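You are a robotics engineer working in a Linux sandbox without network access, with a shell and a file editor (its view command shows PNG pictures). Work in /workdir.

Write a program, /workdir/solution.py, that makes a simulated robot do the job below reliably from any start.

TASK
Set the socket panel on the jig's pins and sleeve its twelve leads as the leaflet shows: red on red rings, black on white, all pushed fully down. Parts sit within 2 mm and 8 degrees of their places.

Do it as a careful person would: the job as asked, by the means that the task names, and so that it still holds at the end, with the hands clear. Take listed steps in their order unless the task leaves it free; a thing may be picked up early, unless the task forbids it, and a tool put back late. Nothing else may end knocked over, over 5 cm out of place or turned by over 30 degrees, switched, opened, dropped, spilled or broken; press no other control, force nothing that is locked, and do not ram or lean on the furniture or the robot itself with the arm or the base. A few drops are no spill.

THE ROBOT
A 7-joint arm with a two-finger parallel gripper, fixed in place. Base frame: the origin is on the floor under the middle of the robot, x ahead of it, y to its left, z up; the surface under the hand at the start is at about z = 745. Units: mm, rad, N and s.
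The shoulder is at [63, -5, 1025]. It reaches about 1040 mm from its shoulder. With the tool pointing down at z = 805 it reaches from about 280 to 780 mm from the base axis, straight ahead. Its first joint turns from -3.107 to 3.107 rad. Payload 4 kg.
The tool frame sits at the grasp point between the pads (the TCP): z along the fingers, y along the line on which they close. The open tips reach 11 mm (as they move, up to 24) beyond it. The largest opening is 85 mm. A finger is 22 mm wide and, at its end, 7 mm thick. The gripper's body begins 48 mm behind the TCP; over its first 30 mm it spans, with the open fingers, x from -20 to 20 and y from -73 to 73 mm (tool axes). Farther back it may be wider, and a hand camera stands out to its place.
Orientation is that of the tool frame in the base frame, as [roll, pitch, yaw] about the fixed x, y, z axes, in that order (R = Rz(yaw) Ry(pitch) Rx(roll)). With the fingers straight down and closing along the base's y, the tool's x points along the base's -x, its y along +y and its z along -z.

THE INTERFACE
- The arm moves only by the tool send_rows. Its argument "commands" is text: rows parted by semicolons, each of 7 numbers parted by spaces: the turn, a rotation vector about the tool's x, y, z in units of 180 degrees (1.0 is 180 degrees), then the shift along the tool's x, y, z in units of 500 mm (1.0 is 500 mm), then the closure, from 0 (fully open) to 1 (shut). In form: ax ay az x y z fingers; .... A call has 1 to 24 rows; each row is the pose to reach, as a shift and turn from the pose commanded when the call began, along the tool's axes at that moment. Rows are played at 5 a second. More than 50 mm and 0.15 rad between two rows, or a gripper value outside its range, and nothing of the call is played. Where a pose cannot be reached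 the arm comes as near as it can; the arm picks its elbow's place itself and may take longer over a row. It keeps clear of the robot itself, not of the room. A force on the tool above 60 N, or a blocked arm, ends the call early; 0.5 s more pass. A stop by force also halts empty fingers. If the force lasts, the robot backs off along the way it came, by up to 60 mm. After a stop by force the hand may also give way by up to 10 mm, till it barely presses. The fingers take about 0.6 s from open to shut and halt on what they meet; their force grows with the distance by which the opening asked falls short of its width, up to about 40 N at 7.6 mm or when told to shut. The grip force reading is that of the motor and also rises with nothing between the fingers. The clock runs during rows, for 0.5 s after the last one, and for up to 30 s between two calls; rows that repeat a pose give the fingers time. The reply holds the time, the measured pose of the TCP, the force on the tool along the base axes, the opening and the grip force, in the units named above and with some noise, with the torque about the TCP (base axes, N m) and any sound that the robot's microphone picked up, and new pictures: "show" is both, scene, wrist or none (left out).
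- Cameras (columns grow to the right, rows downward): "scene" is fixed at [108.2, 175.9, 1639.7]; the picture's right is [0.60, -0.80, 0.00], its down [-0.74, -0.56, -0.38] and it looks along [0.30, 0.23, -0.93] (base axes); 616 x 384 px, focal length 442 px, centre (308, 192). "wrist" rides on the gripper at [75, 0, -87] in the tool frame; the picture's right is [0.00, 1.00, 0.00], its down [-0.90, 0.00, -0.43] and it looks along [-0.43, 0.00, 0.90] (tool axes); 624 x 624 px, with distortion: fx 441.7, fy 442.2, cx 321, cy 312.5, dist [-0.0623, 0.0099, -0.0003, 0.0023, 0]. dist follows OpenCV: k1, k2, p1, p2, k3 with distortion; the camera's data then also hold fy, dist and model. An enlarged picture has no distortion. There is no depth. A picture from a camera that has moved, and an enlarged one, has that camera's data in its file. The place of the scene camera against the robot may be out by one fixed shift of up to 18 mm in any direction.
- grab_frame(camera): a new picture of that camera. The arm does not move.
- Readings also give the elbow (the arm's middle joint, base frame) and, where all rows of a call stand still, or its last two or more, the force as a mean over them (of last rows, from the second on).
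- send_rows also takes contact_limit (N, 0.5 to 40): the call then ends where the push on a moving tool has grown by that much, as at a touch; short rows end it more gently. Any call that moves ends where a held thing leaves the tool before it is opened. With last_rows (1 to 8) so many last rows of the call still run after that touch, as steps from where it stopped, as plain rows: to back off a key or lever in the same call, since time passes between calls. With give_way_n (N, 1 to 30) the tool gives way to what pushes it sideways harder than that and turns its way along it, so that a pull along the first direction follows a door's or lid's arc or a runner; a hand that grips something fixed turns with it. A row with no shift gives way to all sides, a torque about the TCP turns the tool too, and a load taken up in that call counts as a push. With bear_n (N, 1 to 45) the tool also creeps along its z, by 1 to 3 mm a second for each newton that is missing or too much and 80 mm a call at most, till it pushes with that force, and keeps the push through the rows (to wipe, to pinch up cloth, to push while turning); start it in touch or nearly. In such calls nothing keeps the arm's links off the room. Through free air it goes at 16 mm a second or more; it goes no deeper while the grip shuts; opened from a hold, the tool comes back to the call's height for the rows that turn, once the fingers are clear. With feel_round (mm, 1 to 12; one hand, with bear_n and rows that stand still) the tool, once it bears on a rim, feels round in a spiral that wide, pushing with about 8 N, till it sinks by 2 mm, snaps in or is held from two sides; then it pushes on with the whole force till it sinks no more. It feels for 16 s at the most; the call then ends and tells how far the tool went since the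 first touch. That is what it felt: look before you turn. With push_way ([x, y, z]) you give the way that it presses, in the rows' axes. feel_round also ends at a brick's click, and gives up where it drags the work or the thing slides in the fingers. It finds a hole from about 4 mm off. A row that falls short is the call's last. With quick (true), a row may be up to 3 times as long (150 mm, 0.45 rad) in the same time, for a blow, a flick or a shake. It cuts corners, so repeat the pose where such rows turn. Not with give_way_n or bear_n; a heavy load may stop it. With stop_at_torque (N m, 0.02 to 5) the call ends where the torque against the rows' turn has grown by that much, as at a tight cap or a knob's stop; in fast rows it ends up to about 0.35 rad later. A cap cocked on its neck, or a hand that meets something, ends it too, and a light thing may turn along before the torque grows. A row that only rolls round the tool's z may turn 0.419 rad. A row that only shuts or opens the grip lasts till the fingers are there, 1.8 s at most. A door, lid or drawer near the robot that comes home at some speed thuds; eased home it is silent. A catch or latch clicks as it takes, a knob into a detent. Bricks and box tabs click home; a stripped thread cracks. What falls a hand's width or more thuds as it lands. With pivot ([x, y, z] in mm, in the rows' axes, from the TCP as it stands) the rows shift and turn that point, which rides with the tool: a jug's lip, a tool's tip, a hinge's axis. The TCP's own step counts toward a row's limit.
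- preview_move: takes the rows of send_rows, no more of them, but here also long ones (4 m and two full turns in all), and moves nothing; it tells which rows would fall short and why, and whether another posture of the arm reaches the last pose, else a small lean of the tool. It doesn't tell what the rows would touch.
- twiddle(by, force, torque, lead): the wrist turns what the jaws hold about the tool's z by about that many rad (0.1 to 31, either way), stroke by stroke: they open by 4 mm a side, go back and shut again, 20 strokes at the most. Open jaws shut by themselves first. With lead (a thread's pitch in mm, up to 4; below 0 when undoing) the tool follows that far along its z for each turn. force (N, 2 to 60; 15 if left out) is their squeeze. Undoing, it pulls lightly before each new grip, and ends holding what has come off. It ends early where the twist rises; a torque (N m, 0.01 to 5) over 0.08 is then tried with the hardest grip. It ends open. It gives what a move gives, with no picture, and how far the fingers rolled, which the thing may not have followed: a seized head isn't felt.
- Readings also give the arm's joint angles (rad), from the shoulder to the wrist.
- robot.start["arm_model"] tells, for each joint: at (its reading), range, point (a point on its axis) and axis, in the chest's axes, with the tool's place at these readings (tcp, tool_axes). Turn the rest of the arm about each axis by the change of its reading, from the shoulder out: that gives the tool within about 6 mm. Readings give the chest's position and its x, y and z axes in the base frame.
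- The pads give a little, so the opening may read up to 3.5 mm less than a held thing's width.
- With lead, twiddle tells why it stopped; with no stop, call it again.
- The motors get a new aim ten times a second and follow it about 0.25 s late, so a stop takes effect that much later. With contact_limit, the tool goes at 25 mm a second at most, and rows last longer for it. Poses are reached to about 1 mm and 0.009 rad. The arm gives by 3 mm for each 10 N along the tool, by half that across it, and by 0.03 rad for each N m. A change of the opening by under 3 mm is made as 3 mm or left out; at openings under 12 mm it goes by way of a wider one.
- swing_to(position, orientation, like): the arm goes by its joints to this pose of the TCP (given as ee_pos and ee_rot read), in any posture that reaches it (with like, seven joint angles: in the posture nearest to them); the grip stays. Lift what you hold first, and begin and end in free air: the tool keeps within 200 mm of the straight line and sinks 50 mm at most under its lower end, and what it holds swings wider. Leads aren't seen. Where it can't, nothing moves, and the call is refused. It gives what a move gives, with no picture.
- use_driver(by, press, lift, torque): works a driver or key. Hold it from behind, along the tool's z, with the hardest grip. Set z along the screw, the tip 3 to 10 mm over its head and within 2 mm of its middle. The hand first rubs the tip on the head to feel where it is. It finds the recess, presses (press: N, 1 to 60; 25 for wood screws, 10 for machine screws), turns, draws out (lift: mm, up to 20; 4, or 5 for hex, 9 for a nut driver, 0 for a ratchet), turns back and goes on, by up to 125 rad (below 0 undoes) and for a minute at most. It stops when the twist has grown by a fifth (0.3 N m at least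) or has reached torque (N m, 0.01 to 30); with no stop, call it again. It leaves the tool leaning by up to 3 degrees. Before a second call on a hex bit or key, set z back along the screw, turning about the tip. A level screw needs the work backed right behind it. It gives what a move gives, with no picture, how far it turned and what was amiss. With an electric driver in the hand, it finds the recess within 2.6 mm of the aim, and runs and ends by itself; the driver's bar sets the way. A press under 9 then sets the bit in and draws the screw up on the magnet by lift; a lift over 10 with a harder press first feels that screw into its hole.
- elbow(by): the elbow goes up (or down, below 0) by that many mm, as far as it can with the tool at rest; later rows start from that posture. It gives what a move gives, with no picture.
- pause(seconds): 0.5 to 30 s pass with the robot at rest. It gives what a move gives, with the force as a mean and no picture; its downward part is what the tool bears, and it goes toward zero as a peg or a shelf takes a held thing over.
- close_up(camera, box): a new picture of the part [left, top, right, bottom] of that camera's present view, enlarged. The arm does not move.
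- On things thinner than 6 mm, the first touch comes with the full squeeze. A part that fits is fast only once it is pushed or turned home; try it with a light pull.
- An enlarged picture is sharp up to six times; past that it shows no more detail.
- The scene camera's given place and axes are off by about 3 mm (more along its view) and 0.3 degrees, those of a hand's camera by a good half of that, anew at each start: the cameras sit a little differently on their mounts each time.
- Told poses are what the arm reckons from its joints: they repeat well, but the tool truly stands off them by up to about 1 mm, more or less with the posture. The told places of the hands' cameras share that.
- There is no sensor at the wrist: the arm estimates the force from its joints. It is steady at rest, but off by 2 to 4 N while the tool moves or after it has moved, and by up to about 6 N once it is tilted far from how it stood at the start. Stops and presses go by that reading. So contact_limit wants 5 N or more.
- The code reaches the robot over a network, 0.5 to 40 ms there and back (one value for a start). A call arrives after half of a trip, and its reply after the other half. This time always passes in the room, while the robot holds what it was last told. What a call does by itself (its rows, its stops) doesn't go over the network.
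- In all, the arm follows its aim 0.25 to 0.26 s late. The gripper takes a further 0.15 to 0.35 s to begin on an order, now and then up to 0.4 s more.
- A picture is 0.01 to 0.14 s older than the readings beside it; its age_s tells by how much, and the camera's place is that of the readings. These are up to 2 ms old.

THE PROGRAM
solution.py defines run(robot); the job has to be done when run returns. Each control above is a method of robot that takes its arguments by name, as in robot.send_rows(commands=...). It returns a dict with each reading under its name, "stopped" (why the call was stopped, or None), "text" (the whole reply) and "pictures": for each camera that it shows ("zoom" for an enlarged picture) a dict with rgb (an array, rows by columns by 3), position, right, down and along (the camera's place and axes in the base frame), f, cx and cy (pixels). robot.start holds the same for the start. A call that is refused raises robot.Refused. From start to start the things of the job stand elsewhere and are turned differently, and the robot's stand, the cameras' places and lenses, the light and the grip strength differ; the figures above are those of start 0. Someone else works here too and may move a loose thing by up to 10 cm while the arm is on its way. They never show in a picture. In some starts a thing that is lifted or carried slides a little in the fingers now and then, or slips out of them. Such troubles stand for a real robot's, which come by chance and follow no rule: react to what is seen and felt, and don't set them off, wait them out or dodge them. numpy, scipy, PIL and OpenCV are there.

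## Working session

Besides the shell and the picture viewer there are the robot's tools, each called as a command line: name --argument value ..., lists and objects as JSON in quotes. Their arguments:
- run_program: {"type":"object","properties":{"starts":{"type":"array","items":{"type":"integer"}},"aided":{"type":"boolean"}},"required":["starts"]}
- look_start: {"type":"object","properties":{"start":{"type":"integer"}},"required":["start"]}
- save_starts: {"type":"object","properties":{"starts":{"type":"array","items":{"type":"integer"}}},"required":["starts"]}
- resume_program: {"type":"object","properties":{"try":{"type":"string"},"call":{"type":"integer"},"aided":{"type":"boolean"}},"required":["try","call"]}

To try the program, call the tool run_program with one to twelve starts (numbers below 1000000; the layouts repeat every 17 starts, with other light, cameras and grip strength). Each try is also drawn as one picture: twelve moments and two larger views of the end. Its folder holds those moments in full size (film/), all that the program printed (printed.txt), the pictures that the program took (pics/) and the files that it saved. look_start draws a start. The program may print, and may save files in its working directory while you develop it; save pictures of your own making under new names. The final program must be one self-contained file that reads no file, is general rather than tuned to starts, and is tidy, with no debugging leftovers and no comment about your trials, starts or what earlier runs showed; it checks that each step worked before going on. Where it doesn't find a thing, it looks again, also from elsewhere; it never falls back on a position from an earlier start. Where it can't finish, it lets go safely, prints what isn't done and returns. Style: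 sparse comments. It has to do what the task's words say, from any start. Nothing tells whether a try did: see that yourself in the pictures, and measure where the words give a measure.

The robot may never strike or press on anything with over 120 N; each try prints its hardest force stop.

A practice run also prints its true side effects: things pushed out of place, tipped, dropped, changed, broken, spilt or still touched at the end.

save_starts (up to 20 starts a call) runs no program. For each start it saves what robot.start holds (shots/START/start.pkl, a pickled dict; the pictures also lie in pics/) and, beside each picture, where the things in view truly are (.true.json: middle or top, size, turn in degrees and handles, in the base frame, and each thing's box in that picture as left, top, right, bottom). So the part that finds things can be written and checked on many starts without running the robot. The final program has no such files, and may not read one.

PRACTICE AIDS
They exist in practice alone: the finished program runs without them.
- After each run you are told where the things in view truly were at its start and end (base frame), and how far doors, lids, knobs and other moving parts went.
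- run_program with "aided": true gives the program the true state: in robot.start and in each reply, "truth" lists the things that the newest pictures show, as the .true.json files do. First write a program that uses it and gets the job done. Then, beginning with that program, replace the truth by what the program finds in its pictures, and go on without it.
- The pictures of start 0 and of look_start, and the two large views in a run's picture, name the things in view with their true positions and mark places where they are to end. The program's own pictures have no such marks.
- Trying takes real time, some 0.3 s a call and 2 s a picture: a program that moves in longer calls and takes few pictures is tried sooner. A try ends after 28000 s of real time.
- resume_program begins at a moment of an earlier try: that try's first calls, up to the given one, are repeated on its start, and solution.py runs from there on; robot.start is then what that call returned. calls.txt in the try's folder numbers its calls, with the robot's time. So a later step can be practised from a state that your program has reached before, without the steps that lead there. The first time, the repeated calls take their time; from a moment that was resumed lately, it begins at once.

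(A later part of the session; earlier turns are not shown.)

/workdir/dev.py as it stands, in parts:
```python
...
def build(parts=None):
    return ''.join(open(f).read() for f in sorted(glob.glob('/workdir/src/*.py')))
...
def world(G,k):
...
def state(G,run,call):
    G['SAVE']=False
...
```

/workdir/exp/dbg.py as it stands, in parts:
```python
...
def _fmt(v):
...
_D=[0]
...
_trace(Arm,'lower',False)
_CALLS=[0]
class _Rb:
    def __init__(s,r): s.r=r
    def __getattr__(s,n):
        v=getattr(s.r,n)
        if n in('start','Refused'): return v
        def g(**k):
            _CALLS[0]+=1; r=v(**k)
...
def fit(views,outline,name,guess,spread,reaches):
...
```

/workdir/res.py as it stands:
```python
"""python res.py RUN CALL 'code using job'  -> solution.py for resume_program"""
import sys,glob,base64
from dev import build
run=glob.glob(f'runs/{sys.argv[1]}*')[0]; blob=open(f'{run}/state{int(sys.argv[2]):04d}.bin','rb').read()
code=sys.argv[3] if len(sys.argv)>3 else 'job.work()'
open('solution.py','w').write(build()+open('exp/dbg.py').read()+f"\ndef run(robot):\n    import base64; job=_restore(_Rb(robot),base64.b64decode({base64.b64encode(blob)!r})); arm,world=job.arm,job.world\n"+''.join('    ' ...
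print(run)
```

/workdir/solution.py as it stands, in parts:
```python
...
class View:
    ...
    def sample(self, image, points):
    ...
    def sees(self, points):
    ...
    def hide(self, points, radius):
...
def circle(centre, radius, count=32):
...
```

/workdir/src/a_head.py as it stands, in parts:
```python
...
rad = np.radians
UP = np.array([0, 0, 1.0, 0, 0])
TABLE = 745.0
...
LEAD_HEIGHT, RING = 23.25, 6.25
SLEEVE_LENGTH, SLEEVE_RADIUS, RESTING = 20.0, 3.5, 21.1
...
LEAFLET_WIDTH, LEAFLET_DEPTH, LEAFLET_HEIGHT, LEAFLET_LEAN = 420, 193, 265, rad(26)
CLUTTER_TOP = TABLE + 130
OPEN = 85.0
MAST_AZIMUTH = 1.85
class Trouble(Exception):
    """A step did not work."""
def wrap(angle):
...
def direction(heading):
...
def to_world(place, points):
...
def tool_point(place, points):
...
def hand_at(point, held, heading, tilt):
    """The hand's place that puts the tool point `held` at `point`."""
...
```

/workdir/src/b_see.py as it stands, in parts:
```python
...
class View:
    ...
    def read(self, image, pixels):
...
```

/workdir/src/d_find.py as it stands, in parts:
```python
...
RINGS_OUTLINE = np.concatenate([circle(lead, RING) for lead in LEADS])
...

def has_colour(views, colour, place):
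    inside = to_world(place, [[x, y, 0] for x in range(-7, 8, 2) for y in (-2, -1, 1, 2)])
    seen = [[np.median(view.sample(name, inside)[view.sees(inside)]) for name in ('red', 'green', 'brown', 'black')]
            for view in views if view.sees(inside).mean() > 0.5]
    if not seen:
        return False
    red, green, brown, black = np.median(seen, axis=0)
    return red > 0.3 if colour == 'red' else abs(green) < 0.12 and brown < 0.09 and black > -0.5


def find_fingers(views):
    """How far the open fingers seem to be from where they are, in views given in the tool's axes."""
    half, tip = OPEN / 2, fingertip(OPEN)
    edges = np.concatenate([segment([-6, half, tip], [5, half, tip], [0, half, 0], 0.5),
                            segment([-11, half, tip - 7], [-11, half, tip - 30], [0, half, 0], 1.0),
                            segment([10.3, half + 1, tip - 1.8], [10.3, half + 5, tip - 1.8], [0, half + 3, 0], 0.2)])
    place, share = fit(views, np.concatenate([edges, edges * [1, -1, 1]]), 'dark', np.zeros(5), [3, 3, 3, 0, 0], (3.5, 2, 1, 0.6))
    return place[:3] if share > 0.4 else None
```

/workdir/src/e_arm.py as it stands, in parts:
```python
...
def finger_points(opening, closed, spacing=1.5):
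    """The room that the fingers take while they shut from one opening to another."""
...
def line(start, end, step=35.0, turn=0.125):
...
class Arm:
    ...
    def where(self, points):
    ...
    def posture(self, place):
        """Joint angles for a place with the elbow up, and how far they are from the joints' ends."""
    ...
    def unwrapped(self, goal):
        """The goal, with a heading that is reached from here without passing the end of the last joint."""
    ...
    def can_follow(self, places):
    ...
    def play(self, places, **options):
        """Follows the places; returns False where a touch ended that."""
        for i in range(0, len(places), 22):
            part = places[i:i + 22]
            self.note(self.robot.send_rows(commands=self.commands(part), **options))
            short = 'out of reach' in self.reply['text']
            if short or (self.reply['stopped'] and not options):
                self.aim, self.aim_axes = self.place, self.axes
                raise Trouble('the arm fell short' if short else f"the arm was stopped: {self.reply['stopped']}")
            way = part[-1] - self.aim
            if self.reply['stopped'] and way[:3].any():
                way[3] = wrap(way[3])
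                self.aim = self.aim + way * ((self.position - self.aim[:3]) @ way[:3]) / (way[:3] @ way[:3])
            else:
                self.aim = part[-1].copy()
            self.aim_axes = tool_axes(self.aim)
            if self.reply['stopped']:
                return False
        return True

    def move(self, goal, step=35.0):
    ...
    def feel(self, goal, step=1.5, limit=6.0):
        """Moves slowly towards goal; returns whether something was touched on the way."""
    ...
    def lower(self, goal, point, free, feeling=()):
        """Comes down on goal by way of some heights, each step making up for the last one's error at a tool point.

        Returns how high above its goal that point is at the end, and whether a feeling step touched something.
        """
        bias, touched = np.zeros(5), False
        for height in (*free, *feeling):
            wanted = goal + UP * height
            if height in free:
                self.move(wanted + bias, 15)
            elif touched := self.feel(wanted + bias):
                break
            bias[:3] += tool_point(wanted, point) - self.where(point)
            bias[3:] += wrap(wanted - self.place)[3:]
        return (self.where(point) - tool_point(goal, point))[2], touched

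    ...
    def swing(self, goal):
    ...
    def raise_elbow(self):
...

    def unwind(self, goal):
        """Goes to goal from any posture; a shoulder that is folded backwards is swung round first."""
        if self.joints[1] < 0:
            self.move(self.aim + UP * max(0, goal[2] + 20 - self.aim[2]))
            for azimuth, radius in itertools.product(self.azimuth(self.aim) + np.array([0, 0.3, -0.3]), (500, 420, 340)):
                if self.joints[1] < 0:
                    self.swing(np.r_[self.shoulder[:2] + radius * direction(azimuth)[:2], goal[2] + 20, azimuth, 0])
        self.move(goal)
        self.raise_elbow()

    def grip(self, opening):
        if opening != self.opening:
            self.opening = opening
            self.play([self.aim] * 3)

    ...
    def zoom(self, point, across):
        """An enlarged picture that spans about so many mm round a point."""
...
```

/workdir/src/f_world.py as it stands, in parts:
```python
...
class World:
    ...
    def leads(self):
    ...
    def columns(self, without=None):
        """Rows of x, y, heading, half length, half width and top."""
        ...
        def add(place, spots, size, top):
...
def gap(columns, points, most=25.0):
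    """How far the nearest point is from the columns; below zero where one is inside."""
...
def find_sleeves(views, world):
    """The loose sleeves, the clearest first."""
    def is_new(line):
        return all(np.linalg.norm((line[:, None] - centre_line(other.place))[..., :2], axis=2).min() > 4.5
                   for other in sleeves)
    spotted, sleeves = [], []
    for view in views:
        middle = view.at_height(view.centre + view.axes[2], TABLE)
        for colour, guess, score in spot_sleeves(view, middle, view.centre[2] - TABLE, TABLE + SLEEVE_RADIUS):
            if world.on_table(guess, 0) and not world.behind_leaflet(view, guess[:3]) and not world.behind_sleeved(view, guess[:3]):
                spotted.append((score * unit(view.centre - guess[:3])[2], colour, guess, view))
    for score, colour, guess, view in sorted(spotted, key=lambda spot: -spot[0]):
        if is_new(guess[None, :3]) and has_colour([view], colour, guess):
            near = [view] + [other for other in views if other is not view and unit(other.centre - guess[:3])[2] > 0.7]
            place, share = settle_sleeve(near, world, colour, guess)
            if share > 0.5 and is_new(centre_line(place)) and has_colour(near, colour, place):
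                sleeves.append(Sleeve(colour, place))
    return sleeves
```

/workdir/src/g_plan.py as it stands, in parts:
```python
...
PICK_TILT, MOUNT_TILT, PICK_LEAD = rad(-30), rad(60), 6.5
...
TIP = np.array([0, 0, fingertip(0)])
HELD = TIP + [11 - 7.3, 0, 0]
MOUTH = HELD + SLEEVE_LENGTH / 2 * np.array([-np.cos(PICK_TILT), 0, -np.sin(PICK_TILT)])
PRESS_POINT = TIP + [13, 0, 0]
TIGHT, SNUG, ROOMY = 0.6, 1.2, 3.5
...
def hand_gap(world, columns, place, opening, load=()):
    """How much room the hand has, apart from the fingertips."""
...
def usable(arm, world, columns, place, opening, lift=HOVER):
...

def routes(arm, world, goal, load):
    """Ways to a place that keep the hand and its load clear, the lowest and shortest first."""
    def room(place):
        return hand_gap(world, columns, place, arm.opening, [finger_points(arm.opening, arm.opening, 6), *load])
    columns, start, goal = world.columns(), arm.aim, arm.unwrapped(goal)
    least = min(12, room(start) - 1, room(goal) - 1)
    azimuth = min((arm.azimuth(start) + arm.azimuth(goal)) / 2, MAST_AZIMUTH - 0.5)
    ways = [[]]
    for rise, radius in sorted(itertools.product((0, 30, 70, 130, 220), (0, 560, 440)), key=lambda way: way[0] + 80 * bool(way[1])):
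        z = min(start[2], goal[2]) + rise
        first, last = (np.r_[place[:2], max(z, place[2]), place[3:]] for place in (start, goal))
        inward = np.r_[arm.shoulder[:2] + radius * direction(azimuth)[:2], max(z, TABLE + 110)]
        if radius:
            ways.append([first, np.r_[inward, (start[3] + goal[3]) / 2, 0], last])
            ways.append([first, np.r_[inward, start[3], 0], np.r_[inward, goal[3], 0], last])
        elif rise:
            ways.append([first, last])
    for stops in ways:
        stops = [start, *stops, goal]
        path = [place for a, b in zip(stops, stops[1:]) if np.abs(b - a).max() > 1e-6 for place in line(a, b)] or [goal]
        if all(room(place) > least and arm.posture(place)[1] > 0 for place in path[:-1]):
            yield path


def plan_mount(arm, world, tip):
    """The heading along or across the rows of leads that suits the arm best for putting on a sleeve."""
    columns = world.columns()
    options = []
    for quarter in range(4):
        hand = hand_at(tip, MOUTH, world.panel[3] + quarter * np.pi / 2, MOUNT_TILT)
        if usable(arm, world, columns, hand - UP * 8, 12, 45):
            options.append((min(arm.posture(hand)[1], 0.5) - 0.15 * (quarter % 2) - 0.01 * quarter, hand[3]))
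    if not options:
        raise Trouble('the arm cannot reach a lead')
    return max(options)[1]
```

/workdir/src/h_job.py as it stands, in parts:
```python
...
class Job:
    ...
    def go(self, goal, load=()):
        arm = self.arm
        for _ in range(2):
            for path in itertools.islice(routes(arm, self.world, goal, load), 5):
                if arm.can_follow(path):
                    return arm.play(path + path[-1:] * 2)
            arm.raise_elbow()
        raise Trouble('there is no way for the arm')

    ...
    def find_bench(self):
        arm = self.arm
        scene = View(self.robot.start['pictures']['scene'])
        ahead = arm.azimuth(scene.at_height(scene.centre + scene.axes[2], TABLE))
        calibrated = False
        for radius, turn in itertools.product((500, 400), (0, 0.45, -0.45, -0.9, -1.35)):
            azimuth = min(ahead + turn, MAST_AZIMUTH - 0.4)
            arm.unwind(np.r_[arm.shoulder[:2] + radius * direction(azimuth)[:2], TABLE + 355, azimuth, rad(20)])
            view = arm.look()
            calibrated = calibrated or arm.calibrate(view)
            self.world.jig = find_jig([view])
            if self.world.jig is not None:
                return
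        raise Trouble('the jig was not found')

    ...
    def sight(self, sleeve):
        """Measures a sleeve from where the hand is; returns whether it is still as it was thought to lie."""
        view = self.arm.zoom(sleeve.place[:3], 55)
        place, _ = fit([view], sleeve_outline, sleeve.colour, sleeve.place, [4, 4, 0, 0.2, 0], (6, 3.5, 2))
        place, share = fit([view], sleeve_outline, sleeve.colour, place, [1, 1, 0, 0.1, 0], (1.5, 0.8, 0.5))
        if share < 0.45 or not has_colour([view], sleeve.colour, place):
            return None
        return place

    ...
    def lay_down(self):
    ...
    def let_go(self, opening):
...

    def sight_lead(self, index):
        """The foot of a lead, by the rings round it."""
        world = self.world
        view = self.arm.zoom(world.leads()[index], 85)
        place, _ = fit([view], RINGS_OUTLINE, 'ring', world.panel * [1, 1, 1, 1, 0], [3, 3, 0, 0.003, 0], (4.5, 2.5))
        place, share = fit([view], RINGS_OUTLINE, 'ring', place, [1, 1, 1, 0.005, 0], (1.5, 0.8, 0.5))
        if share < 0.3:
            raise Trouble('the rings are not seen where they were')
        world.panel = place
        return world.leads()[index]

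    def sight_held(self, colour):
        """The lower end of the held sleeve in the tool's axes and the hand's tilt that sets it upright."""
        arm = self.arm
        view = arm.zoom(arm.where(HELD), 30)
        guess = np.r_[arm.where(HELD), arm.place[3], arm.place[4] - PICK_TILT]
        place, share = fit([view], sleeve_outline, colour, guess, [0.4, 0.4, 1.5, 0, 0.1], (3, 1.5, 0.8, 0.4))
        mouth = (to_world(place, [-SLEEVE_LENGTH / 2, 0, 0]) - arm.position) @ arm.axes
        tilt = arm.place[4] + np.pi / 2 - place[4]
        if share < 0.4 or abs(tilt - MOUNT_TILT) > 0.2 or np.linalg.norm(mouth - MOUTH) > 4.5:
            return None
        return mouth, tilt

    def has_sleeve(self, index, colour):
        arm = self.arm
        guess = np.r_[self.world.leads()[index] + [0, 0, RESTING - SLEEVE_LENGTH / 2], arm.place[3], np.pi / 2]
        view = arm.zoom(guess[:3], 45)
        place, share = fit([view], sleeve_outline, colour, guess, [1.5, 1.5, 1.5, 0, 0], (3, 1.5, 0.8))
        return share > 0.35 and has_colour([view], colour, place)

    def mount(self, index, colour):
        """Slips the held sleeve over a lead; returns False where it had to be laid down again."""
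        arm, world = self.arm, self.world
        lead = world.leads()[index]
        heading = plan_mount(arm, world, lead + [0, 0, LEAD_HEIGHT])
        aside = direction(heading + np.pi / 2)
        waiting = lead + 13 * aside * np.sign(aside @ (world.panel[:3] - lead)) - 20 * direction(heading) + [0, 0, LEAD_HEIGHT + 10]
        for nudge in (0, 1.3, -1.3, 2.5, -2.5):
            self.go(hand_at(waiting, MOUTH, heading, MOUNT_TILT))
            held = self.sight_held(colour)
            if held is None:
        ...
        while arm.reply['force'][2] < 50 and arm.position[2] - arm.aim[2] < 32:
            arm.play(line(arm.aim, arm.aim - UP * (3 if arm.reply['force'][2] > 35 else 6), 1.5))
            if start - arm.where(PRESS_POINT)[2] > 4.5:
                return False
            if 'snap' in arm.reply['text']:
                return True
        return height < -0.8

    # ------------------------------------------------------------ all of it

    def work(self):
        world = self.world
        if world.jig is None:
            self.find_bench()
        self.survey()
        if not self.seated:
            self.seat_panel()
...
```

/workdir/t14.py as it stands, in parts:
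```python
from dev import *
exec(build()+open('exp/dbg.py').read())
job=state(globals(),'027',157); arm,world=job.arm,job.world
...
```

```bash
cd /workdir && cut -c1-130 runs/014*/printed.txt | head -50; cut -c1-130 runs/016*/printed.txt | head -60
```

```text
grip 83.8 [390.6, 298.7, 788.7] [3.142, 0.0, -0.784] F [0.1, -1.2, 1.5] w 7.2 40.3 None
2 764.9 [-0.5, -1.9, 5.6] 7.2 None []
4 764.8 [-0.4, -2.1, 9.4] 7.2 None []
6 764.8 [-1.2, -3.0, 13.7] 7.2 None []
8 764.7 [-2.0, -3.8, 17.9] 7.2 None []
10 764.7 [-2.7, -4.6, 21.9] 7.2 None []
12 764.6 [-3.5, -5.5, 26.2] 7.2 None []
14 762.1 [-3.4, -4.7, 24.9] 6.8 None []
16 761.0 [-3.4, -4.7, 26.8] 6.8 None []
grip 104.4 [389.8, 298.7, 788.4] [3.142, 0.0, -0.784] F [0.8, -0.3, 1.6] w 6.8 39.7 None
-2 766.8 [-0.1, -0.7, 0.7] 6.8 None
-4 768.6 [0.4, 0.0, 0.0] 6.8 None
-6 770.6 [0.1, -0.5, -0.4] 6.8 None
time: 107.8
ee_pos: [389.7, 298.7, 794.4]
ee_rot: [3.142, 0.0, -0.784]
force: [0.1, -0.5, -0.4]
mean force: [0.11, -0.65, -0.28]
moment: [0.16, -0.13, -0.16]
width: 6.8
grip_force: 39.3
joint angles: [0.49, 0.7, -0.363, 1.836, 0.375, 0.674, -1.855]
elbow: [300.0, 121.8, 1347.9]
joints allow a turn about the tool's z of: [2.618, -5.585]
chest position: [-0.0, -0.1, 1024.8]
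chest axes: [[1.0, 0.0, 0.0], [0.0, 1.0, 0.0], [0.0, 0.0, 1.0]]
swing [ 0.53  0.7  -0.53  2.33  2.84  1.11 -2.74] [-0.04  0.03 -0.07 -0.02 -0.02  0.01  0.06] None (array([0.4, 0.1, 0.4]), array(
 82.8 [408.4, 280.3, 800.5] [-3.138, -0.004, -0.771] F [0.4, -0.3, 0.9] w 2.0 0.1 None
collar 775.8000000000001 2.0
 90.5 [398.9, 289.7, 802.7] [3.138, -0.002, -0.77] F [0.5, 0.1, -0.2] w 0.0 32.4 None
800 777.6 12.7 [1.4, 0.1, 2.6] 0.0 None []
797 777.4 12.9 [0.9, -0.7, 8.4] 0.0 None []
794 777.2 13.0 [0.4, -1.4, 14.3] 0.0 None []
791 776.9 13.0 [-0.8, -3.1, 20.8] 0.0 None []
788 776.7 13.0 [-1.9, -4.3, 26.8] 0.0 None []
785 776.0 13.1 [-2.4, -5.3, 30.9] 0.0 None ['heard: snap']
782 776.0 13.1 [-3.5, -6.5, 37.6] 0.0 None []
779 775.9 13.0 [-3.5, -7.1, 43.5] 0.0 None []
776 775.9 13.1 [-4.4, -7.7, 47.1] 0.0 None []
swing [ 0.3   1.04 -0.89  2.24  2.84  1.28 -2.37] [-0.01  0.05 -0.03 -0.02  0.    0.02  0.05] None (array([ 0. , -0.1, -0.2]), arr
```

```bash
cd /workdir && cat > /tmp/x.txt <<'E'
i=1; top=np.array([0,0,RESTING])
for turn in (45,135,-135):
    hand=hand_at(world.leads()[i]+top,PRESS_POINT,world.panel[3]+rad(turn),0)
    if not usable(arm,world,world.columns(),hand,0,20): print('unusable',turn); continue
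    arm.grip(0); job.go(hand+UP*13); lead=job.sight_lead(i); d=direction(hand[3]); s=direction(hand[3]+np.pi/2)
    for off in (4.0,3.4,2.8,1.6,1.0,0.4,-0.2):
        goal=hand_at(lead+top+(2-off)*d,PRESS_POINT,hand[3],0)
        h,t=arm.lower(goal,PRESS_POINT,(9,5),(-9,)); e=lead+top-arm.where(TIP+[11,0,0])
        print('turn',turn,'off',off,'h %.2f'%h,t,'edge %.2f side %.2f'%(e@d,e@s))
        if off==1.6: arm.zoom(lead+top,25)
        arm.move(goal+UP*13,8)
E
python res.py 029 122 "$(cat /tmp/x.txt)"; cat runs/029*/calls.txt | sed -n 118,126p
```

```text
runs/029_start16
118 169.9 s send_rows
119 171.4 s send_rows
120 173.1 s send_rows
121 174.2 s send_rows
122 174.2 s close_up
123 175.8 s send_rows
124 175.8 s preview_move
125 179.3 s send_rows
126 179.3 s close_up
```

resume_program --try "029_start16" --call 122

```text
start 16: the program crashed; ended at 267 s after 78 calls; force stops 0; side effects: none; picture: runs/030_start16/film.png
truly, at the start (base frame, mm): twelve-up socket panel middle [478.0, 184.0, 763.0], turned 123.0 degrees; long black sleeve middle [379.0, 575.0, 748.0], turned 67.0 degrees; long black sleeve middle [197.0, 407.0, 749.0], turned 156.0 degrees; long black sleeve middle [181.0, 481.0, 749.0], turned -132.0 degrees; long black sleeve middle [393.0, 386.0, 749.0], turned -72.0 degrees; long black sleeve middle [335.0, 709.0, 749.0], turned 148.0 degrees; long black sleeve middle [125.0, 685.0, 749.0], turned -140.0 degrees; long black sleeve middle [262.0, 499.0, 749.0], turned 30.0 degrees; long black sleeve middle [136.0, 596.0, 749.0], turned -93.0 degrees; long red sleeve middle [299.0, 390.0, 749.0], turned 111.0 degrees; long red sleeve middle [435.0, 611.0, 749.0], turned 13.0 degrees; long red sleeve middle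 [589.0, 196.0, 749.0], turned -169.0 degrees; long red sleeve middle [345.0, 376.0, 749.0], turned 19.0 degrees
truly, at the end (base frame, mm): twelve-up socket panel middle [390.0, 483.0, 779.0], turned -45.0 degrees; long black sleeve middle [379.0, 575.0, 748.0], turned 67.0 degrees; long black sleeve middle [197.0, 407.0, 749.0], turned 156.0 degrees; long black sleeve middle [181.0, 481.0, 749.0], turned -132.0 degrees; long black sleeve middle [393.0, 386.0, 749.0], turned -72.0 degrees; long black sleeve middle [262.0, 499.0, 749.0], turned 30.0 degrees; long black sleeve middle [136.0, 596.0, 749.0], turned -93.0 degrees; long red sleeve middle [299.0, 390.0, 749.0], turned 111.0 degrees; long red sleeve middle [354.0, 501.0, 784.0], turned -20.0 degrees; long red sleeve middle [345.0, 376.0, 749.0], turned 19.0 degrees; leaflet middle [539.0, 705.0, 878.0], turned -44.0 degrees
.0 F [-0.9, -0.3, 1.3]
turn 135 off 1.0 h -0.06 True edge 1.13 side 0.36
lower -> (0.24,True) w 0.0 F [-0.5, 0.9, 0.2]
turn 135 off 0.4 h 0.24 True edge 0.23 side 0.26
lower -> (2.05,True) w 0.0 F [-1.1, 0.1, 0.0]
turn 135 off -0.2 h 2.05 True edge -0.69 side 0.55
   PREVIEW  2: joint 7 at its end (1 is at the shoulder); short by 1.0 mm and 0.087 rad; another posture of the arm reach [ 0.55  1.1  -1.1   1.3  -2.17 -1.3   3.07]
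   PREVIEW  3: joint 7 at its end (1 is at the shoulder); short by 1.0 mm and 0.087 rad; another posture of the arm reach [ 0.55  1.1  -1.1   1.3  -2.17 -1.3   3.07]
   PREVIEW  4: joint 7 at its end (1 is at the shoulder); short by 1.0 mm and 0.105 rad; another posture of the arm reach [ 0.55  1.1  -1.1   1.3  -2.17 -1.3   3.07]
   PREVIEW  3: joint 7 at its end (1 is at the shoulder); short by 6.0 mm and 0.157 rad; another posture of the arm reach [ 0.55  1.1  -1.1   1.3  -2.17 -1.3   3.07]
   PREVIEW  4: joint 7 at its end (1 is at the shoulder); short by 0.0 mm and 0.175 rad; another posture of the arm reach [ 0.55  1.1  -1.1   1.3  -2.17 -1.3   3.07]
   PREVIEW  2: joint 7 at its end (1 is at the shoulder); short by 1.0 mm and 0.087 rad; another posture of the arm reach [ 0.55  1.1  -1.1   1.3  -2.17 -1.3   3.07]
   PREVIEW  3: joint 7 at its end (1 is at the shoulder); short by 1.0 mm and 0.087 rad; another posture of the arm reach [ 0.55  1.1  -1.1   1.3  -2.17 -1.3   3.07]
   PREVIEW  4: joint 7 at its end (1 is at the shoulder); short by 1.0 mm and 0.105 rad; another posture of the arm reach [ 0.55  1.1  -1.1   1.3  -2.17 -1.3   3.07]
   PREVIEW  3: joint 7 at its end (1 is at the shoulder); short by 6.0 mm and 0.157 rad; another posture of the arm reach [ 0.55  1.1  -1.1   1.3  -2.17 -1.3   3.07]
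   PREVIEW  4: joint 7 at its end (1 is at the shoulder); short by 0.0 mm and 0.175 rad; another posture of the arm reach [ 0.55  1.1  -1.1   1.3  -2.17 -1.3   3.07]
Traceback (most recent call last):
  File "solution.py", line 1552, in run
    arm.grip(0); job.go(hand+UP*13); lead=job.sight_lead(i); d=direction(hand[3]); s=direction(hand[3]+np.pi/2)
                 ~~~~~~^^^^^^^^^^^^
  File "solution.py", line 981, in go
    raise Trouble('there is no way for the arm')
<run_path>.Trouble: there is no way for the arm
```

```bash
cd /workdir && grep -v "lower\|PREVIEW" runs/030*/printed.txt | head -30; ls runs/030*/pics; python mont.py v/a.png 4 0.6 runs/030*/pics/*zoom.png
```

```text
  fit1 ring 0.94 [390.63, 481.22, 772.59, 5.5, 0.0] moved [-0.14, 0.01, -0.45, 0.0, 0.0]
turn 45 off 4.0 h 0.53 True edge 3.36 side 0.17
turn 45 off 3.4 h -9.17 False edge 3.96 side -0.43
turn 45 off 2.8 h 0.43 True edge 2.76 side -1.13
turn 45 off 1.6 h 0.43 True edge 1.46 side -0.83
turn 45 off 1.0 h 0.63 True edge 0.36 side -1.03
turn 45 off 0.4 h 0.53 True edge 0.36 side 0.27
turn 45 off -0.2 h 0.63 True edge 0.66 side -0.63
  fit2 ring 0.96 [392.18, 481.91, 773.0, 5.5, 0.0] moved [-0.03, 0.16, 0.42, -0.0, 0.0]
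turn 135 off 4.0 h -8.86 False edge 3.23 side -0.32
turn 135 off 3.4 h -8.66 False edge 2.83 side -0.10
turn 135 off 2.8 h -0.79 True edge 2.48 side 0.28
turn 135 off 1.6 h 0.04 True edge 1.43 side -0.17
turn 135 off 1.0 h -0.06 True edge 1.13 side 0.36
turn 135 off 0.4 h 0.24 True edge 0.23 side 0.26
turn 135 off -0.2 h 2.05 True edge -0.69 side 0.55
Traceback (most recent call last):
  File "solution.py", line 1552, in run
    arm.grip(0); job.go(hand+UP*13); lead=job.sight_lead(i); d=direction(hand[3]); s=direction(hand[3]+np.pi/2)
                 ~~~~~~^^^^^^^^^^^^
  File "solution.py", line 981, in go
    raise Trouble('there is no way for the arm')
<run_path>.Trouble: there is no way for the arm
148_zoom.json
148_zoom.png
154_zoom.json
154_zoom.png
172_zoom.json
172_zoom.png
190_zoom.json
190_zoom.png
208_zoom.json
208_zoom.png
```

View /workdir/v/a.png

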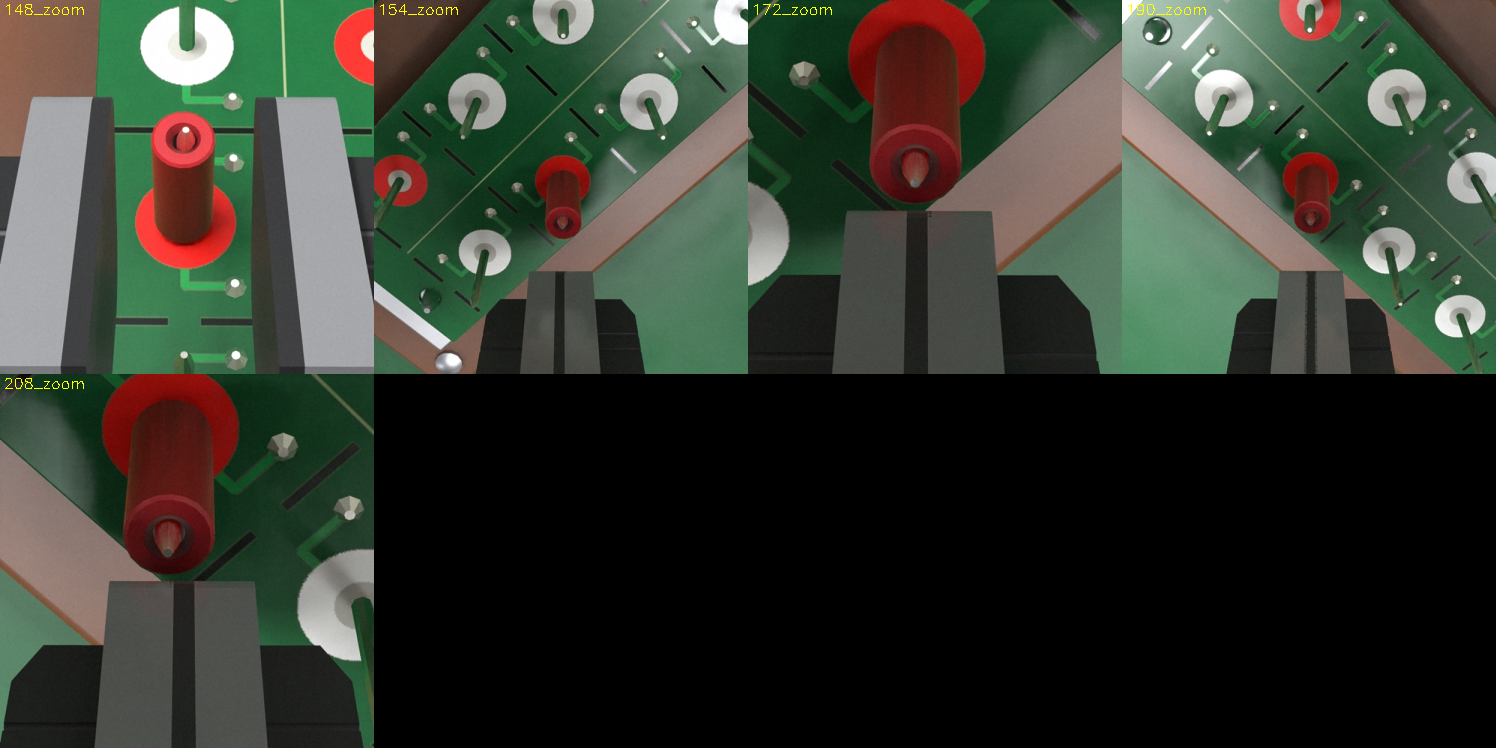

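```bash
cd /workdir && python - <<'E'
def sub(f,a,b,n=1):
    s=open(f).read(); assert s.count(a)>=1,(f,a); open(f,'w').write(s.replace(a,b) if n==0 else s.replace(a,b,n))
sub('src/g_plan.py','PRESS_POINT = TIP + [13, 0, 0]','PRESS_POINT = TIP + [12.3, 0, 0]')
sub('exp/dbg.py',"_CALLS=[0]\n","""_CALLS=[0]
_go=Job.go
def _g(self,goal,load=()):
    _go(self,goal,load); q=self.arm.posture(goal)[0]
    if JOINTS or np.abs(q-self.arm.joints).max()>1.0: print(' '*_D[0]+'  q',_fmt(self.arm.joints),'planned',_fmt(q))
Job.go=_g; JOINTS=False
""")
E
cat > /tmp/q.py <<'E'
from dev import *
exec(build()+open('exp/dbg.py').read())
for r,cs in (('028',(2,8,14,24,37,91,98,110,121)),('029',(110,122,138,151))):
    for c in cs:
        j=state(globals(),r,c); a=j.arm
        print(r,c,np.round(a.aim,2),np.round(a.joints,2),np.round(a.posture(a.aim)[0],2))
print(a.low,a.high)
E
python /tmp/q.py
```

```text
028 2 [ 214.04  475.91 1100.      1.26    0.35] [ 1.56  0.2   0.39  1.54 -0.11  1.07  0.1 ] [ 1.26  0.2  -0.    1.52  0.    1.07 -0.  ]
028 8 [ 527.54  249.27 1080.      0.49    0.35] [ 0.98  0.31  0.69  1.5  -0.28  1.07  0.24] [ 0.49  0.28 -0.    1.48  0.    1.03  0.  ]
028 14 [392.17 482.25 821.95  -0.79   0.  ] [ 1.39  1.    0.91  1.29 -0.79  1.21 -1.23] [ 0.97  0.86 -0.    1.27 -0.    1.01 -1.75]
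028 24 [479.46 184.42 832.05   2.15  -0.  ] [ 0.55  0.61  0.2   1.78 -0.15  0.77  1.87] [ 0.42  0.61 -0.    1.77  0.01  0.76  1.73]
028 37 [390.23 481.48 822.9   -0.79  -0.01] [ 1.4   1.    0.92  1.31 -0.81  1.21 -1.22] [ 0.97  0.86 -0.    1.28 -0.01  1.   -1.75]
028 91 [389.91 480.24 823.71  -0.78   0.  ] [ 1.41  1.    0.92  1.31 -0.8   1.21 -1.22] [ 0.97  0.85 -0.    1.28  0.    1.01 -1.75]
028 98 [306.39 481.22 859.69   1.1    0.44] [ 1.28  0.54  0.25  1.94 -0.51  0.27  0.48] [ 1.61  0.65  0.76  1.94 -1.15  0.49  1.02]
028 110 [589.21 204.57 832.2    1.76  -0.53] [0.82 0.99 0.43 1.17 0.15 1.22 1.16] [ 0.62  0.97 -0.    1.15  0.49  1.29  0.94]
028 121 [310.46 451.06 832.3    1.76  -0.52] [ 1.37  1.04  0.37  1.02 -0.01  1.54  0.66] [ 1.22  1.03 -0.    1.    0.26  1.57  0.48]
029 110 [589.21 204.57 832.2    1.76  -0.53] [0.82 0.99 0.43 1.17 0.15 1.22 1.16] [ 0.62  0.97 -0.    1.15  0.49  1.29  0.94]
029 122 [383.29 471.77 834.35   2.36   1.05] [ 0.26  1.16 -0.48  1.3  -0.63  1.15  2.21] [ 0.5   1.09  0.    1.3  -1.01  1.37  2.41]
029 138 [366.09 501.72 830.86   3.14   0.  ] [ 0.94  0.87 -0.17  1.25  0.15  1.04  2.02] [ 1.02  0.85  0.    1.25 -0.    1.03  2.12]
029 151 [129.77 678.09 832.49  -0.87  -0.52] [ 1.43  0.91  0.3   1.31 -0.95  0.87 -1.53] [ 1.28  0.9  -0.    1.29 -0.66  0.76 -1.7 ]
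[-3.05 -2.2  -3.05  0.03 -3.05 -2.04 -3.05] [3.05 2.2  3.05 2.53 3.05 2.04 3.05]
```

```bash
cd /workdir
python - <<'E'
def sub(f,a,b,n=1):
    s=open(f).read(); assert s.count(a)>=1,(f,a); open(f,'w').write(s.replace(a,b) if n==0 else s.replace(a,b,n))
# routes: turn only while level
s=open('src/g_plan.py').read()
a=s.index('def routes('); b=s.index('def plan_mount(')
s=s[:a]+'''def routes(arm, world, goal, load):
    """Ways to a place that keep the hand and its load clear, the lowest and shortest first.

    The hand turns far only while it is upright, since the wrist may else flip over.
    """
    def room(place):
        return hand_gap(world, columns, place, arm.opening, [finger_points(arm.opening, arm.opening, 6), *load])
    columns, start, goal = world.columns(), arm.aim, arm.unwrapped(goal)
    least = min(12, room(start) - 1, room(goal) - 1)
    azimuth = min((arm.azimuth(start) + arm.azimuth(goal)) / 2, MAST_AZIMUTH - 0.5)
    upright = abs(goal[3] - start[3]) > 0.5 and np.abs([start[4], goal[4]]).max() > 0.1
    for rise, radius in sorted(itertools.product((0, 30, 70, 130, 220), (0, 560, 440)), key=lambda way: way[0] + 80 * bool(way[1])):
        z = min(start[2], goal[2]) + rise
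        first, last = (np.r_[place[:2], max(z, place[2]), place[3:]] for place in (start, goal)) if rise else (start, goal)
        if radius:
            middle = [np.r_[arm.shoulder[:2] + radius * direction(azimuth)[:2], max(z, TABLE + 110)]] * 2
        else:
            middle = [first[:3] + share * (last - first)[:3] for share in (0.25, 0.75)]
        turning = [np.r_[middle[0], start[3], 0], np.r_[middle[1], goal[3], 0]] if upright or radius else []
        stops = [start, first, *turning, last, goal]
        path = [place for a, b in zip(stops, stops[1:]) if np.abs(b - a).max() > 1e-6 for place in line(a, b)] or [goal]
        if all(room(place) > least and arm.posture(place)[1] > 0 for place in path[:-1]):
            yield path


'''+s[b:]
open('src/g_plan.py','w').write(s)
sub('src/e_arm.py','''            if height in free:
                self.move(wanted + bias, 15)
            elif touched := self.feel(wanted + bias):
                break
''','''            if height in free:
                touched = not self.play(line(self.aim, self.unwrapped(wanted + bias), 5) + [wanted + bias] * 2, contact_limit=15)
            else:
                touched = self.feel(wanted + bias)
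            if touched:
                break
''')
sub('src/e_arm.py',"Returns how high above its goal that point is at the end, and whether a feeling step touched something.","Returns how high above its goal that point is at the end, and whether something was touched.")
sub('src/e_arm.py','''            way = part[-1] - self.aim
            if self.reply['stopped'] and way[:3].any():
                way[3] = wrap(way[3])
''','''            way = part[-1] - self.aim
            way[3] = wrap(way[3])
            if self.reply['stopped'] and way[:3].any():
''')
s=open('src/e_arm.py').read()
a=s.index('    def unwind('); b=s.index('    def grip(')
s=s[:a]+'''    def folded(self):
        return self.joints[1] < 0 or self.joints[5] < 0

    def unfold(self):
        """Swings a shoulder or wrist that is bent backwards round, high above the table."""
        self.rise(max(0, HIGH + 20 - self.aim[2]), 35)
        for azimuth, radius in itertools.product(self.azimuth(self.aim) + np.array([0, 0.3, -0.3]), (500, 420, 340)):
            if self.folded():
                self.swing(np.r_[self.shoulder[:2] + radius * direction(azimuth)[:2], HIGH + 20, azimuth, 0])

'''+s[b:]
open('src/e_arm.py','w').write(s)
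sub('src/a_head.py','CLUTTER_TOP = TABLE + 130','CLUTTER_TOP, HIGH = TABLE + 130, TABLE + 355')
sub('src/h_job.py','''            arm.unwind(np.r_[arm.shoulder[:2] + radius * direction(azimuth)[:2], TABLE + 355, azimuth, rad(20)])
''','''            if arm.folded():
                arm.unfold()
            arm.move(np.r_[arm.shoulder[:2] + radius * direction(azimuth)[:2], HIGH, azimuth, rad(20)])
            arm.raise_elbow()
''')
sub('src/h_job.py','''        for _ in range(2):
            for path in itertools.islice(routes(arm, self.world, goal, load), 5):
                if arm.can_follow(path):
                    return arm.play(path + path[-1:] * 2)
            arm.raise_elbow()
''','''        for _ in range(3):
            for path in itertools.islice(routes(arm, self.world, goal, load), 5):
                if arm.can_follow(path):
                    return arm.play(path + path[-1:] * 2)
            arm.unfold() if arm.folded() else arm.raise_elbow()
''')
s=open('src/h_job.py').read()
a=s.index('    def sight_lead('); b=s.index('    # ------------------------------------------------------------ all of it')
s=s[:a]+'''    def sight_lead(self, index):
        """Measures the panel anew by the rings round a lead; returns the lead's foot and the view."""
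        world = self.world
        view = self.arm.zoom(world.leads()[index], 90)
        bare = copy.copy(view)
        bare.free = view.free.copy()
        for lead in world.leads()[list(world.sleeved)]:
            bare.hide(lead + np.arange(2, RESTING, 2)[:, None] * [0, 0, 1], SLEEVE_RADIUS + 1)
        place, _ = fit([bare], RINGS_OUTLINE, 'ring', world.panel * [1, 1, 1, 1, 0], [3, 3, 0, 0.003, 0], (4.5, 2.5))
        place, share = fit([bare], RINGS_OUTLINE, 'ring', place, [1, 1, 1, 0.005, 0], (1.5, 0.8, 0.5))
        if share < 0.4:
            raise Trouble('the rings are not seen where they were')
        world.panel = place
        return world.leads()[index], view

    def sight_held(self, colour):
        """The lower end of the held sleeve in the tool's axes and the hand's tilt that sets it upright."""
        arm = self.arm
        view = arm.zoom(arm.where(HELD), 30)
        guess = np.r_[arm.where(HELD), arm.place[3], arm.place[4] - PICK_TILT]
        place, share = fit([view], sleeve_outline, colour, guess, [0.4, 0.4, 1.5, 0, 0.1], (3, 1.5, 0.8, 0.4))
        mouth = (to_world(place, [-SLEEVE_LENGTH / 2, 0, 0]) - arm.position) @ arm.axes
        tilt = arm.place[4] + np.pi / 2 - place[4]
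        if share < 0.4 or abs(tilt - MOUNT_TILT) > 0.2 or np.linalg.norm(mouth - MOUTH) > 4.5:
            return None
        return mouth, tilt

    def mount(self, index, colour):
        """Slips the held sleeve over a lead, or lays it down again where that does not work."""
        arm, world = self.arm, self.world
        lead = world.leads()[index]
        heading = plan_mount(arm, world, lead + [0, 0, LEAD_HEIGHT])
        aside = direction(heading + np.pi / 2)
        waiting = lead + 13 * aside * np.sign(aside @ (world.panel[:3] - lead)) - 45 * direction(heading) + [0, 0, LEAD_HEIGHT + 12]
        for nudge in (0, 1.3, -1.3, 2.5, -2.5):
            self.go(hand_at(waiting, MOUTH, heading, MOUNT_TILT))
            held = self.sight_held(colour)
            if held is None:
                break
            (mouth, tilt), (lead, _) = held, self.sight_lead(index)
            goal = hand_at(lead + nudge * direction(heading) + [0, 0, LEAD_HEIGHT], mouth, heading, tilt)
            columns = world.columns()
            depths = [depth for depth in (8, 7, 6, 5, 4) if gap(columns, tool_point(goal - UP * depth, finger_points(12, 7))) > 0.9]
            if not depths:
                break
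            height, _ = arm.lower(goal, mouth, (12, 7, 3), (-depths[0],))
            if height < -3:
                self.let_go(12)
                arm.rise(12 - height, 6)
                arm.move(arm.aim + np.r_[-25 * direction(heading), 0, 0])
                if not stands_on(arm.zoom(lead, 60), lead, colour):
                    raise Trouble(f'a {colour} sleeve missed its lead')
                world.sleeved.add(index)
                return
            arm.rise(12 - height, 5)
        self.lay_down()

    def press(self, index):
        """Pushes a sleeve home with the edge of the shut fingertips on its rim, beside the lead."""
        arm, world = self.arm, self.world
        columns, top = world.columns(), np.array([0, 0, RESTING])
        hands = [hand_at(world.leads()[index] + top, PRESS_POINT, world.panel[3] + rad(turn), 0) for turn in (45, 135, -45, -135)]
        hands = [hand for hand in hands if usable(arm, world, columns, hand, 0, 20)]
        if not hands:
            raise Trouble('the arm cannot reach a sleeve to press it')
        hand = min(hands, key=lambda hand: abs(arm.unwrapped(hand)[3] - arm.aim[3]))
        self.go(hand + UP * 15)
        arm.grip(0)
        (lead, view), nudge = self.sight_lead(index), 0.0
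        if not stands_on(view, lead, self.colours[index]):
            world.sleeved.remove(index)
            raise Trouble('a sleeve is gone from its lead')
        for _ in range(6):
            goal = hand_at(lead + top + nudge * direction(hand[3]), PRESS_POINT, hand[3], 0)
            height, touched = arm.lower(goal, PRESS_POINT, (9, 5), (-9,))
            home = touched and -2.8 < height < 1.3 and self.push(lead[2] + RESTING)
            arm.move(goal + UP * 15, 8)
            if home:
                self.pressed.add(index)
                return
            nudge += -0.7 if touched and height > 0.8 else 0.6
        raise Trouble('a sleeve does not go home')

    def push(self, rim):
        """Bears down from a touch, harder and harder; returns whether the sleeve snapped home or was home already."""
        arm = self.arm
        while arm.reply['force'][2] < 50 and arm.position[2] - arm.aim[2] < 32:
            arm.play(line(arm.aim, arm.aim - UP * (3 if arm.reply['force'][2] > 35 else 6), 1.5))
            if 'snap' in arm.reply['text']:
                return True
            if arm.where(PRESS_POINT)[2] < rim - 4:
                return False
        return arm.where(PRESS_POINT)[2] < rim - 1.2

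'''+s[b:]
open('src/h_job.py','w').write(s)
s=open('src/d_find.py').read()
a=s.index('def has_colour('); b=s.index('def find_fingers(')
s=s[:a]+'''def has_colour(views, colour, points):
    seen = [[np.median(view.sample(name, points)[view.sees(points)]) for name in ('red', 'green', 'brown', 'black')]
            for view in views if view.sees(points).mean() > 0.5]
    if not seen:
        return False
    red, green, brown, black = np.median(seen, axis=0)
    return red > 0.3 if colour == 'red' else abs(green) < 0.12 and brown < 0.09 and black > -0.5


def lies_at(views, place, colour):
    return has_colour(views, colour, to_world(place, [[x, y, 0] for x in range(-7, 8, 2) for y in (-2, -1, 1, 2)]))


def stands_on(view, lead, colour):
    return has_colour([view], colour, np.concatenate([circle(lead + [0, 0, height], 2.3, 12)[:, 0] for height in (16, 19)]))


'''+s[b:]
open('src/d_find.py','w').write(s)
sub('src/f_world.py','has_colour([view], colour, guess)','lies_at([view], guess, colour)')
sub('src/f_world.py','has_colour(near, colour, place)','lies_at(near, place, colour)')
sub('src/h_job.py','has_colour([view], sleeve.colour, place)','lies_at([view], place, sleeve.colour)')
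E
cat src/*.py exp/dbg.py > solution.py; python -c "import ast;ast.parse(open('solution.py').read())"; python -m pyflakes solution.py 2>/dev/null | head
```

```text
(no output)
```

run_program --starts '[16]'

```text
start 16: the program crashed; ended at 343 s after 222 calls; force stops 0; side effects: none; picture: runs/031_start16/film.png
truly, at the start (base frame, mm): twelve-up socket panel middle [478.0, 184.0, 763.0], turned 123.0 degrees; long black sleeve middle [379.0, 575.0, 748.0], turned 67.0 degrees; long black sleeve middle [197.0, 407.0, 749.0], turned 156.0 degrees; long black sleeve middle [181.0, 481.0, 749.0], turned -132.0 degrees; long black sleeve middle [393.0, 386.0, 749.0], turned -72.0 degrees; long black sleeve middle [335.0, 709.0, 749.0], turned 148.0 degrees; long black sleeve middle [125.0, 685.0, 749.0], turned -140.0 degrees; long black sleeve middle [262.0, 499.0, 749.0], turned 30.0 degrees; long black sleeve middle [136.0, 596.0, 749.0], turned -93.0 degrees; long red sleeve middle [299.0, 390.0, 749.0], turned 111.0 degrees; long red sleeve middle [435.0, 611.0, 749.0], turned 13.0 degrees; long red sleeve middle [589.0, 196.0, 749.0], turned -169.0 degrees; long red sleeve middle [345.0, 376.0, 749.0], turned 19.0 degrees
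truly, at the end (base frame, mm): twelve-up socket panel middle [390.0, 482.0, 779.0], turned -45.0 degrees; long black sleeve middle [379.0, 575.0, 748.0], turned 67.0 degrees; long black sleeve middle [197.0, 407.0, 749.0], turned 156.0 degrees; long black sleeve middle [181.0, 481.0, 749.0], turned -132.0 degrees; long black sleeve middle [393.0, 386.0, 749.0], turned -72.0 degrees; long black sleeve middle [268.0, 527.0, 748.0], turned 153.0 degrees; long black sleeve middle [136.0, 596.0, 749.0], turned -93.0 degrees; long red sleeve middle [353.0, 538.0, 783.0], turned -46.0 degrees; long red sleeve middle [408.0, 482.0, 783.0], turned -38.0 degrees; long red sleeve middle [353.0, 501.0, 783.0], turned -44.0 degrees; long red sleeve middle [409.0, 446.0, 783.0], turned -50.0 degrees; leaflet middle [539.0, 705.0, 878.0], turned -44.0 degrees
nded pose is now the measured one.
[343s #221] stand_clear
   STOP send_rows stopped in row 1: the held thing left the tool; the commanded pose is now the measured one
Traceback (most recent call last):
  File "solution.py", line 1472, in run
    job.work()
    ~~~~~~~~^^
  File "solution.py", line 1434, in work
    self.sleeve_all()
    ~~~~~~~~~~~~~~~^^
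  File "solution.py", line 1444, in sleeve_all
    self.mount(index, colour)
    ~~~~~~~~~~^^^^^^^^^^^^^^^
  File "solution.py", line 1500, in g
    try: r=f(self,*a,**k)
           ~^^^^^^^^^^^^^
  File "solution.py", line 1365, in mount
    self.go(hand_at(waiting, MOUTH, heading, MOUNT_TILT))
    ~~~~~~~^^^^^^^^^^^^^^^^^^^^^^^^^^^^^^^^^^^^^^^^^^^^^^
  File "solution.py", line 1512, in _g
    _go(self,goal,load); q=self.arm.posture(goal)[0]
    ~~~^^^^^^^^^^^^^^^^
  File "solution.py", line 989, in go
    return arm.play(path + path[-1:] * 2)
           ~~~~~~~~^^^^^^^^^^^^^^^^^^^^^^
  File "solution.py", line 563, in play
    raise Trouble('the arm fell short' if short else f"the arm was stopped: {self.reply['stopped']}")
<run_path>.Trouble: the arm was stopped: stopped in row 22: the held thing left the tool; the commanded pose is now the measured one

During handling of the above exception, another exception occurred:

Traceback (most recent call last):
  File "solution.py", line 1560, in run
    def run(robot): _run(_Rb(robot))
                    ~~~~^^^^^^^^^^^^
  File "solution.py", line 1476, in run
    job.stand_clear()
    ~~~~~~~~~~~~~~~^^
  File "solution.py", line 1500, in g
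    try: r=f(self,*a,**k)
           ~^^^^^^^^^^^^^
  File "solution.py", line 1456, in stand_clear
    arm.rise(max(0, TABLE + 110 - arm.aim[2]))
    ~~~~~~~~^^^^^^^^^^^^^^^^^^^^^^^^^^^^^^^^^^
  File "solution.py", line 602, in rise
    self.move(self.aim + UP * height, step)
    ~~~~~~~~~^^^^^^^^^^^^^^^^^^^^^^^^^^^^^^
  File "solution.py", line 577, in move
    self.play(places + places[-1:] * 2)
    ~~~~~~~~~^^^^^^^^^^^^^^^^^^^^^^^^^^
  File "solution.py", line 563, in play
    raise Trouble('the arm fell short' if short else f"the arm was stopped: {self.reply['stopped']}")
<run_path>.Trouble: the arm was stopped: stopped in row 1: the held thing left the tool; the commanded pose is now the measured one
```

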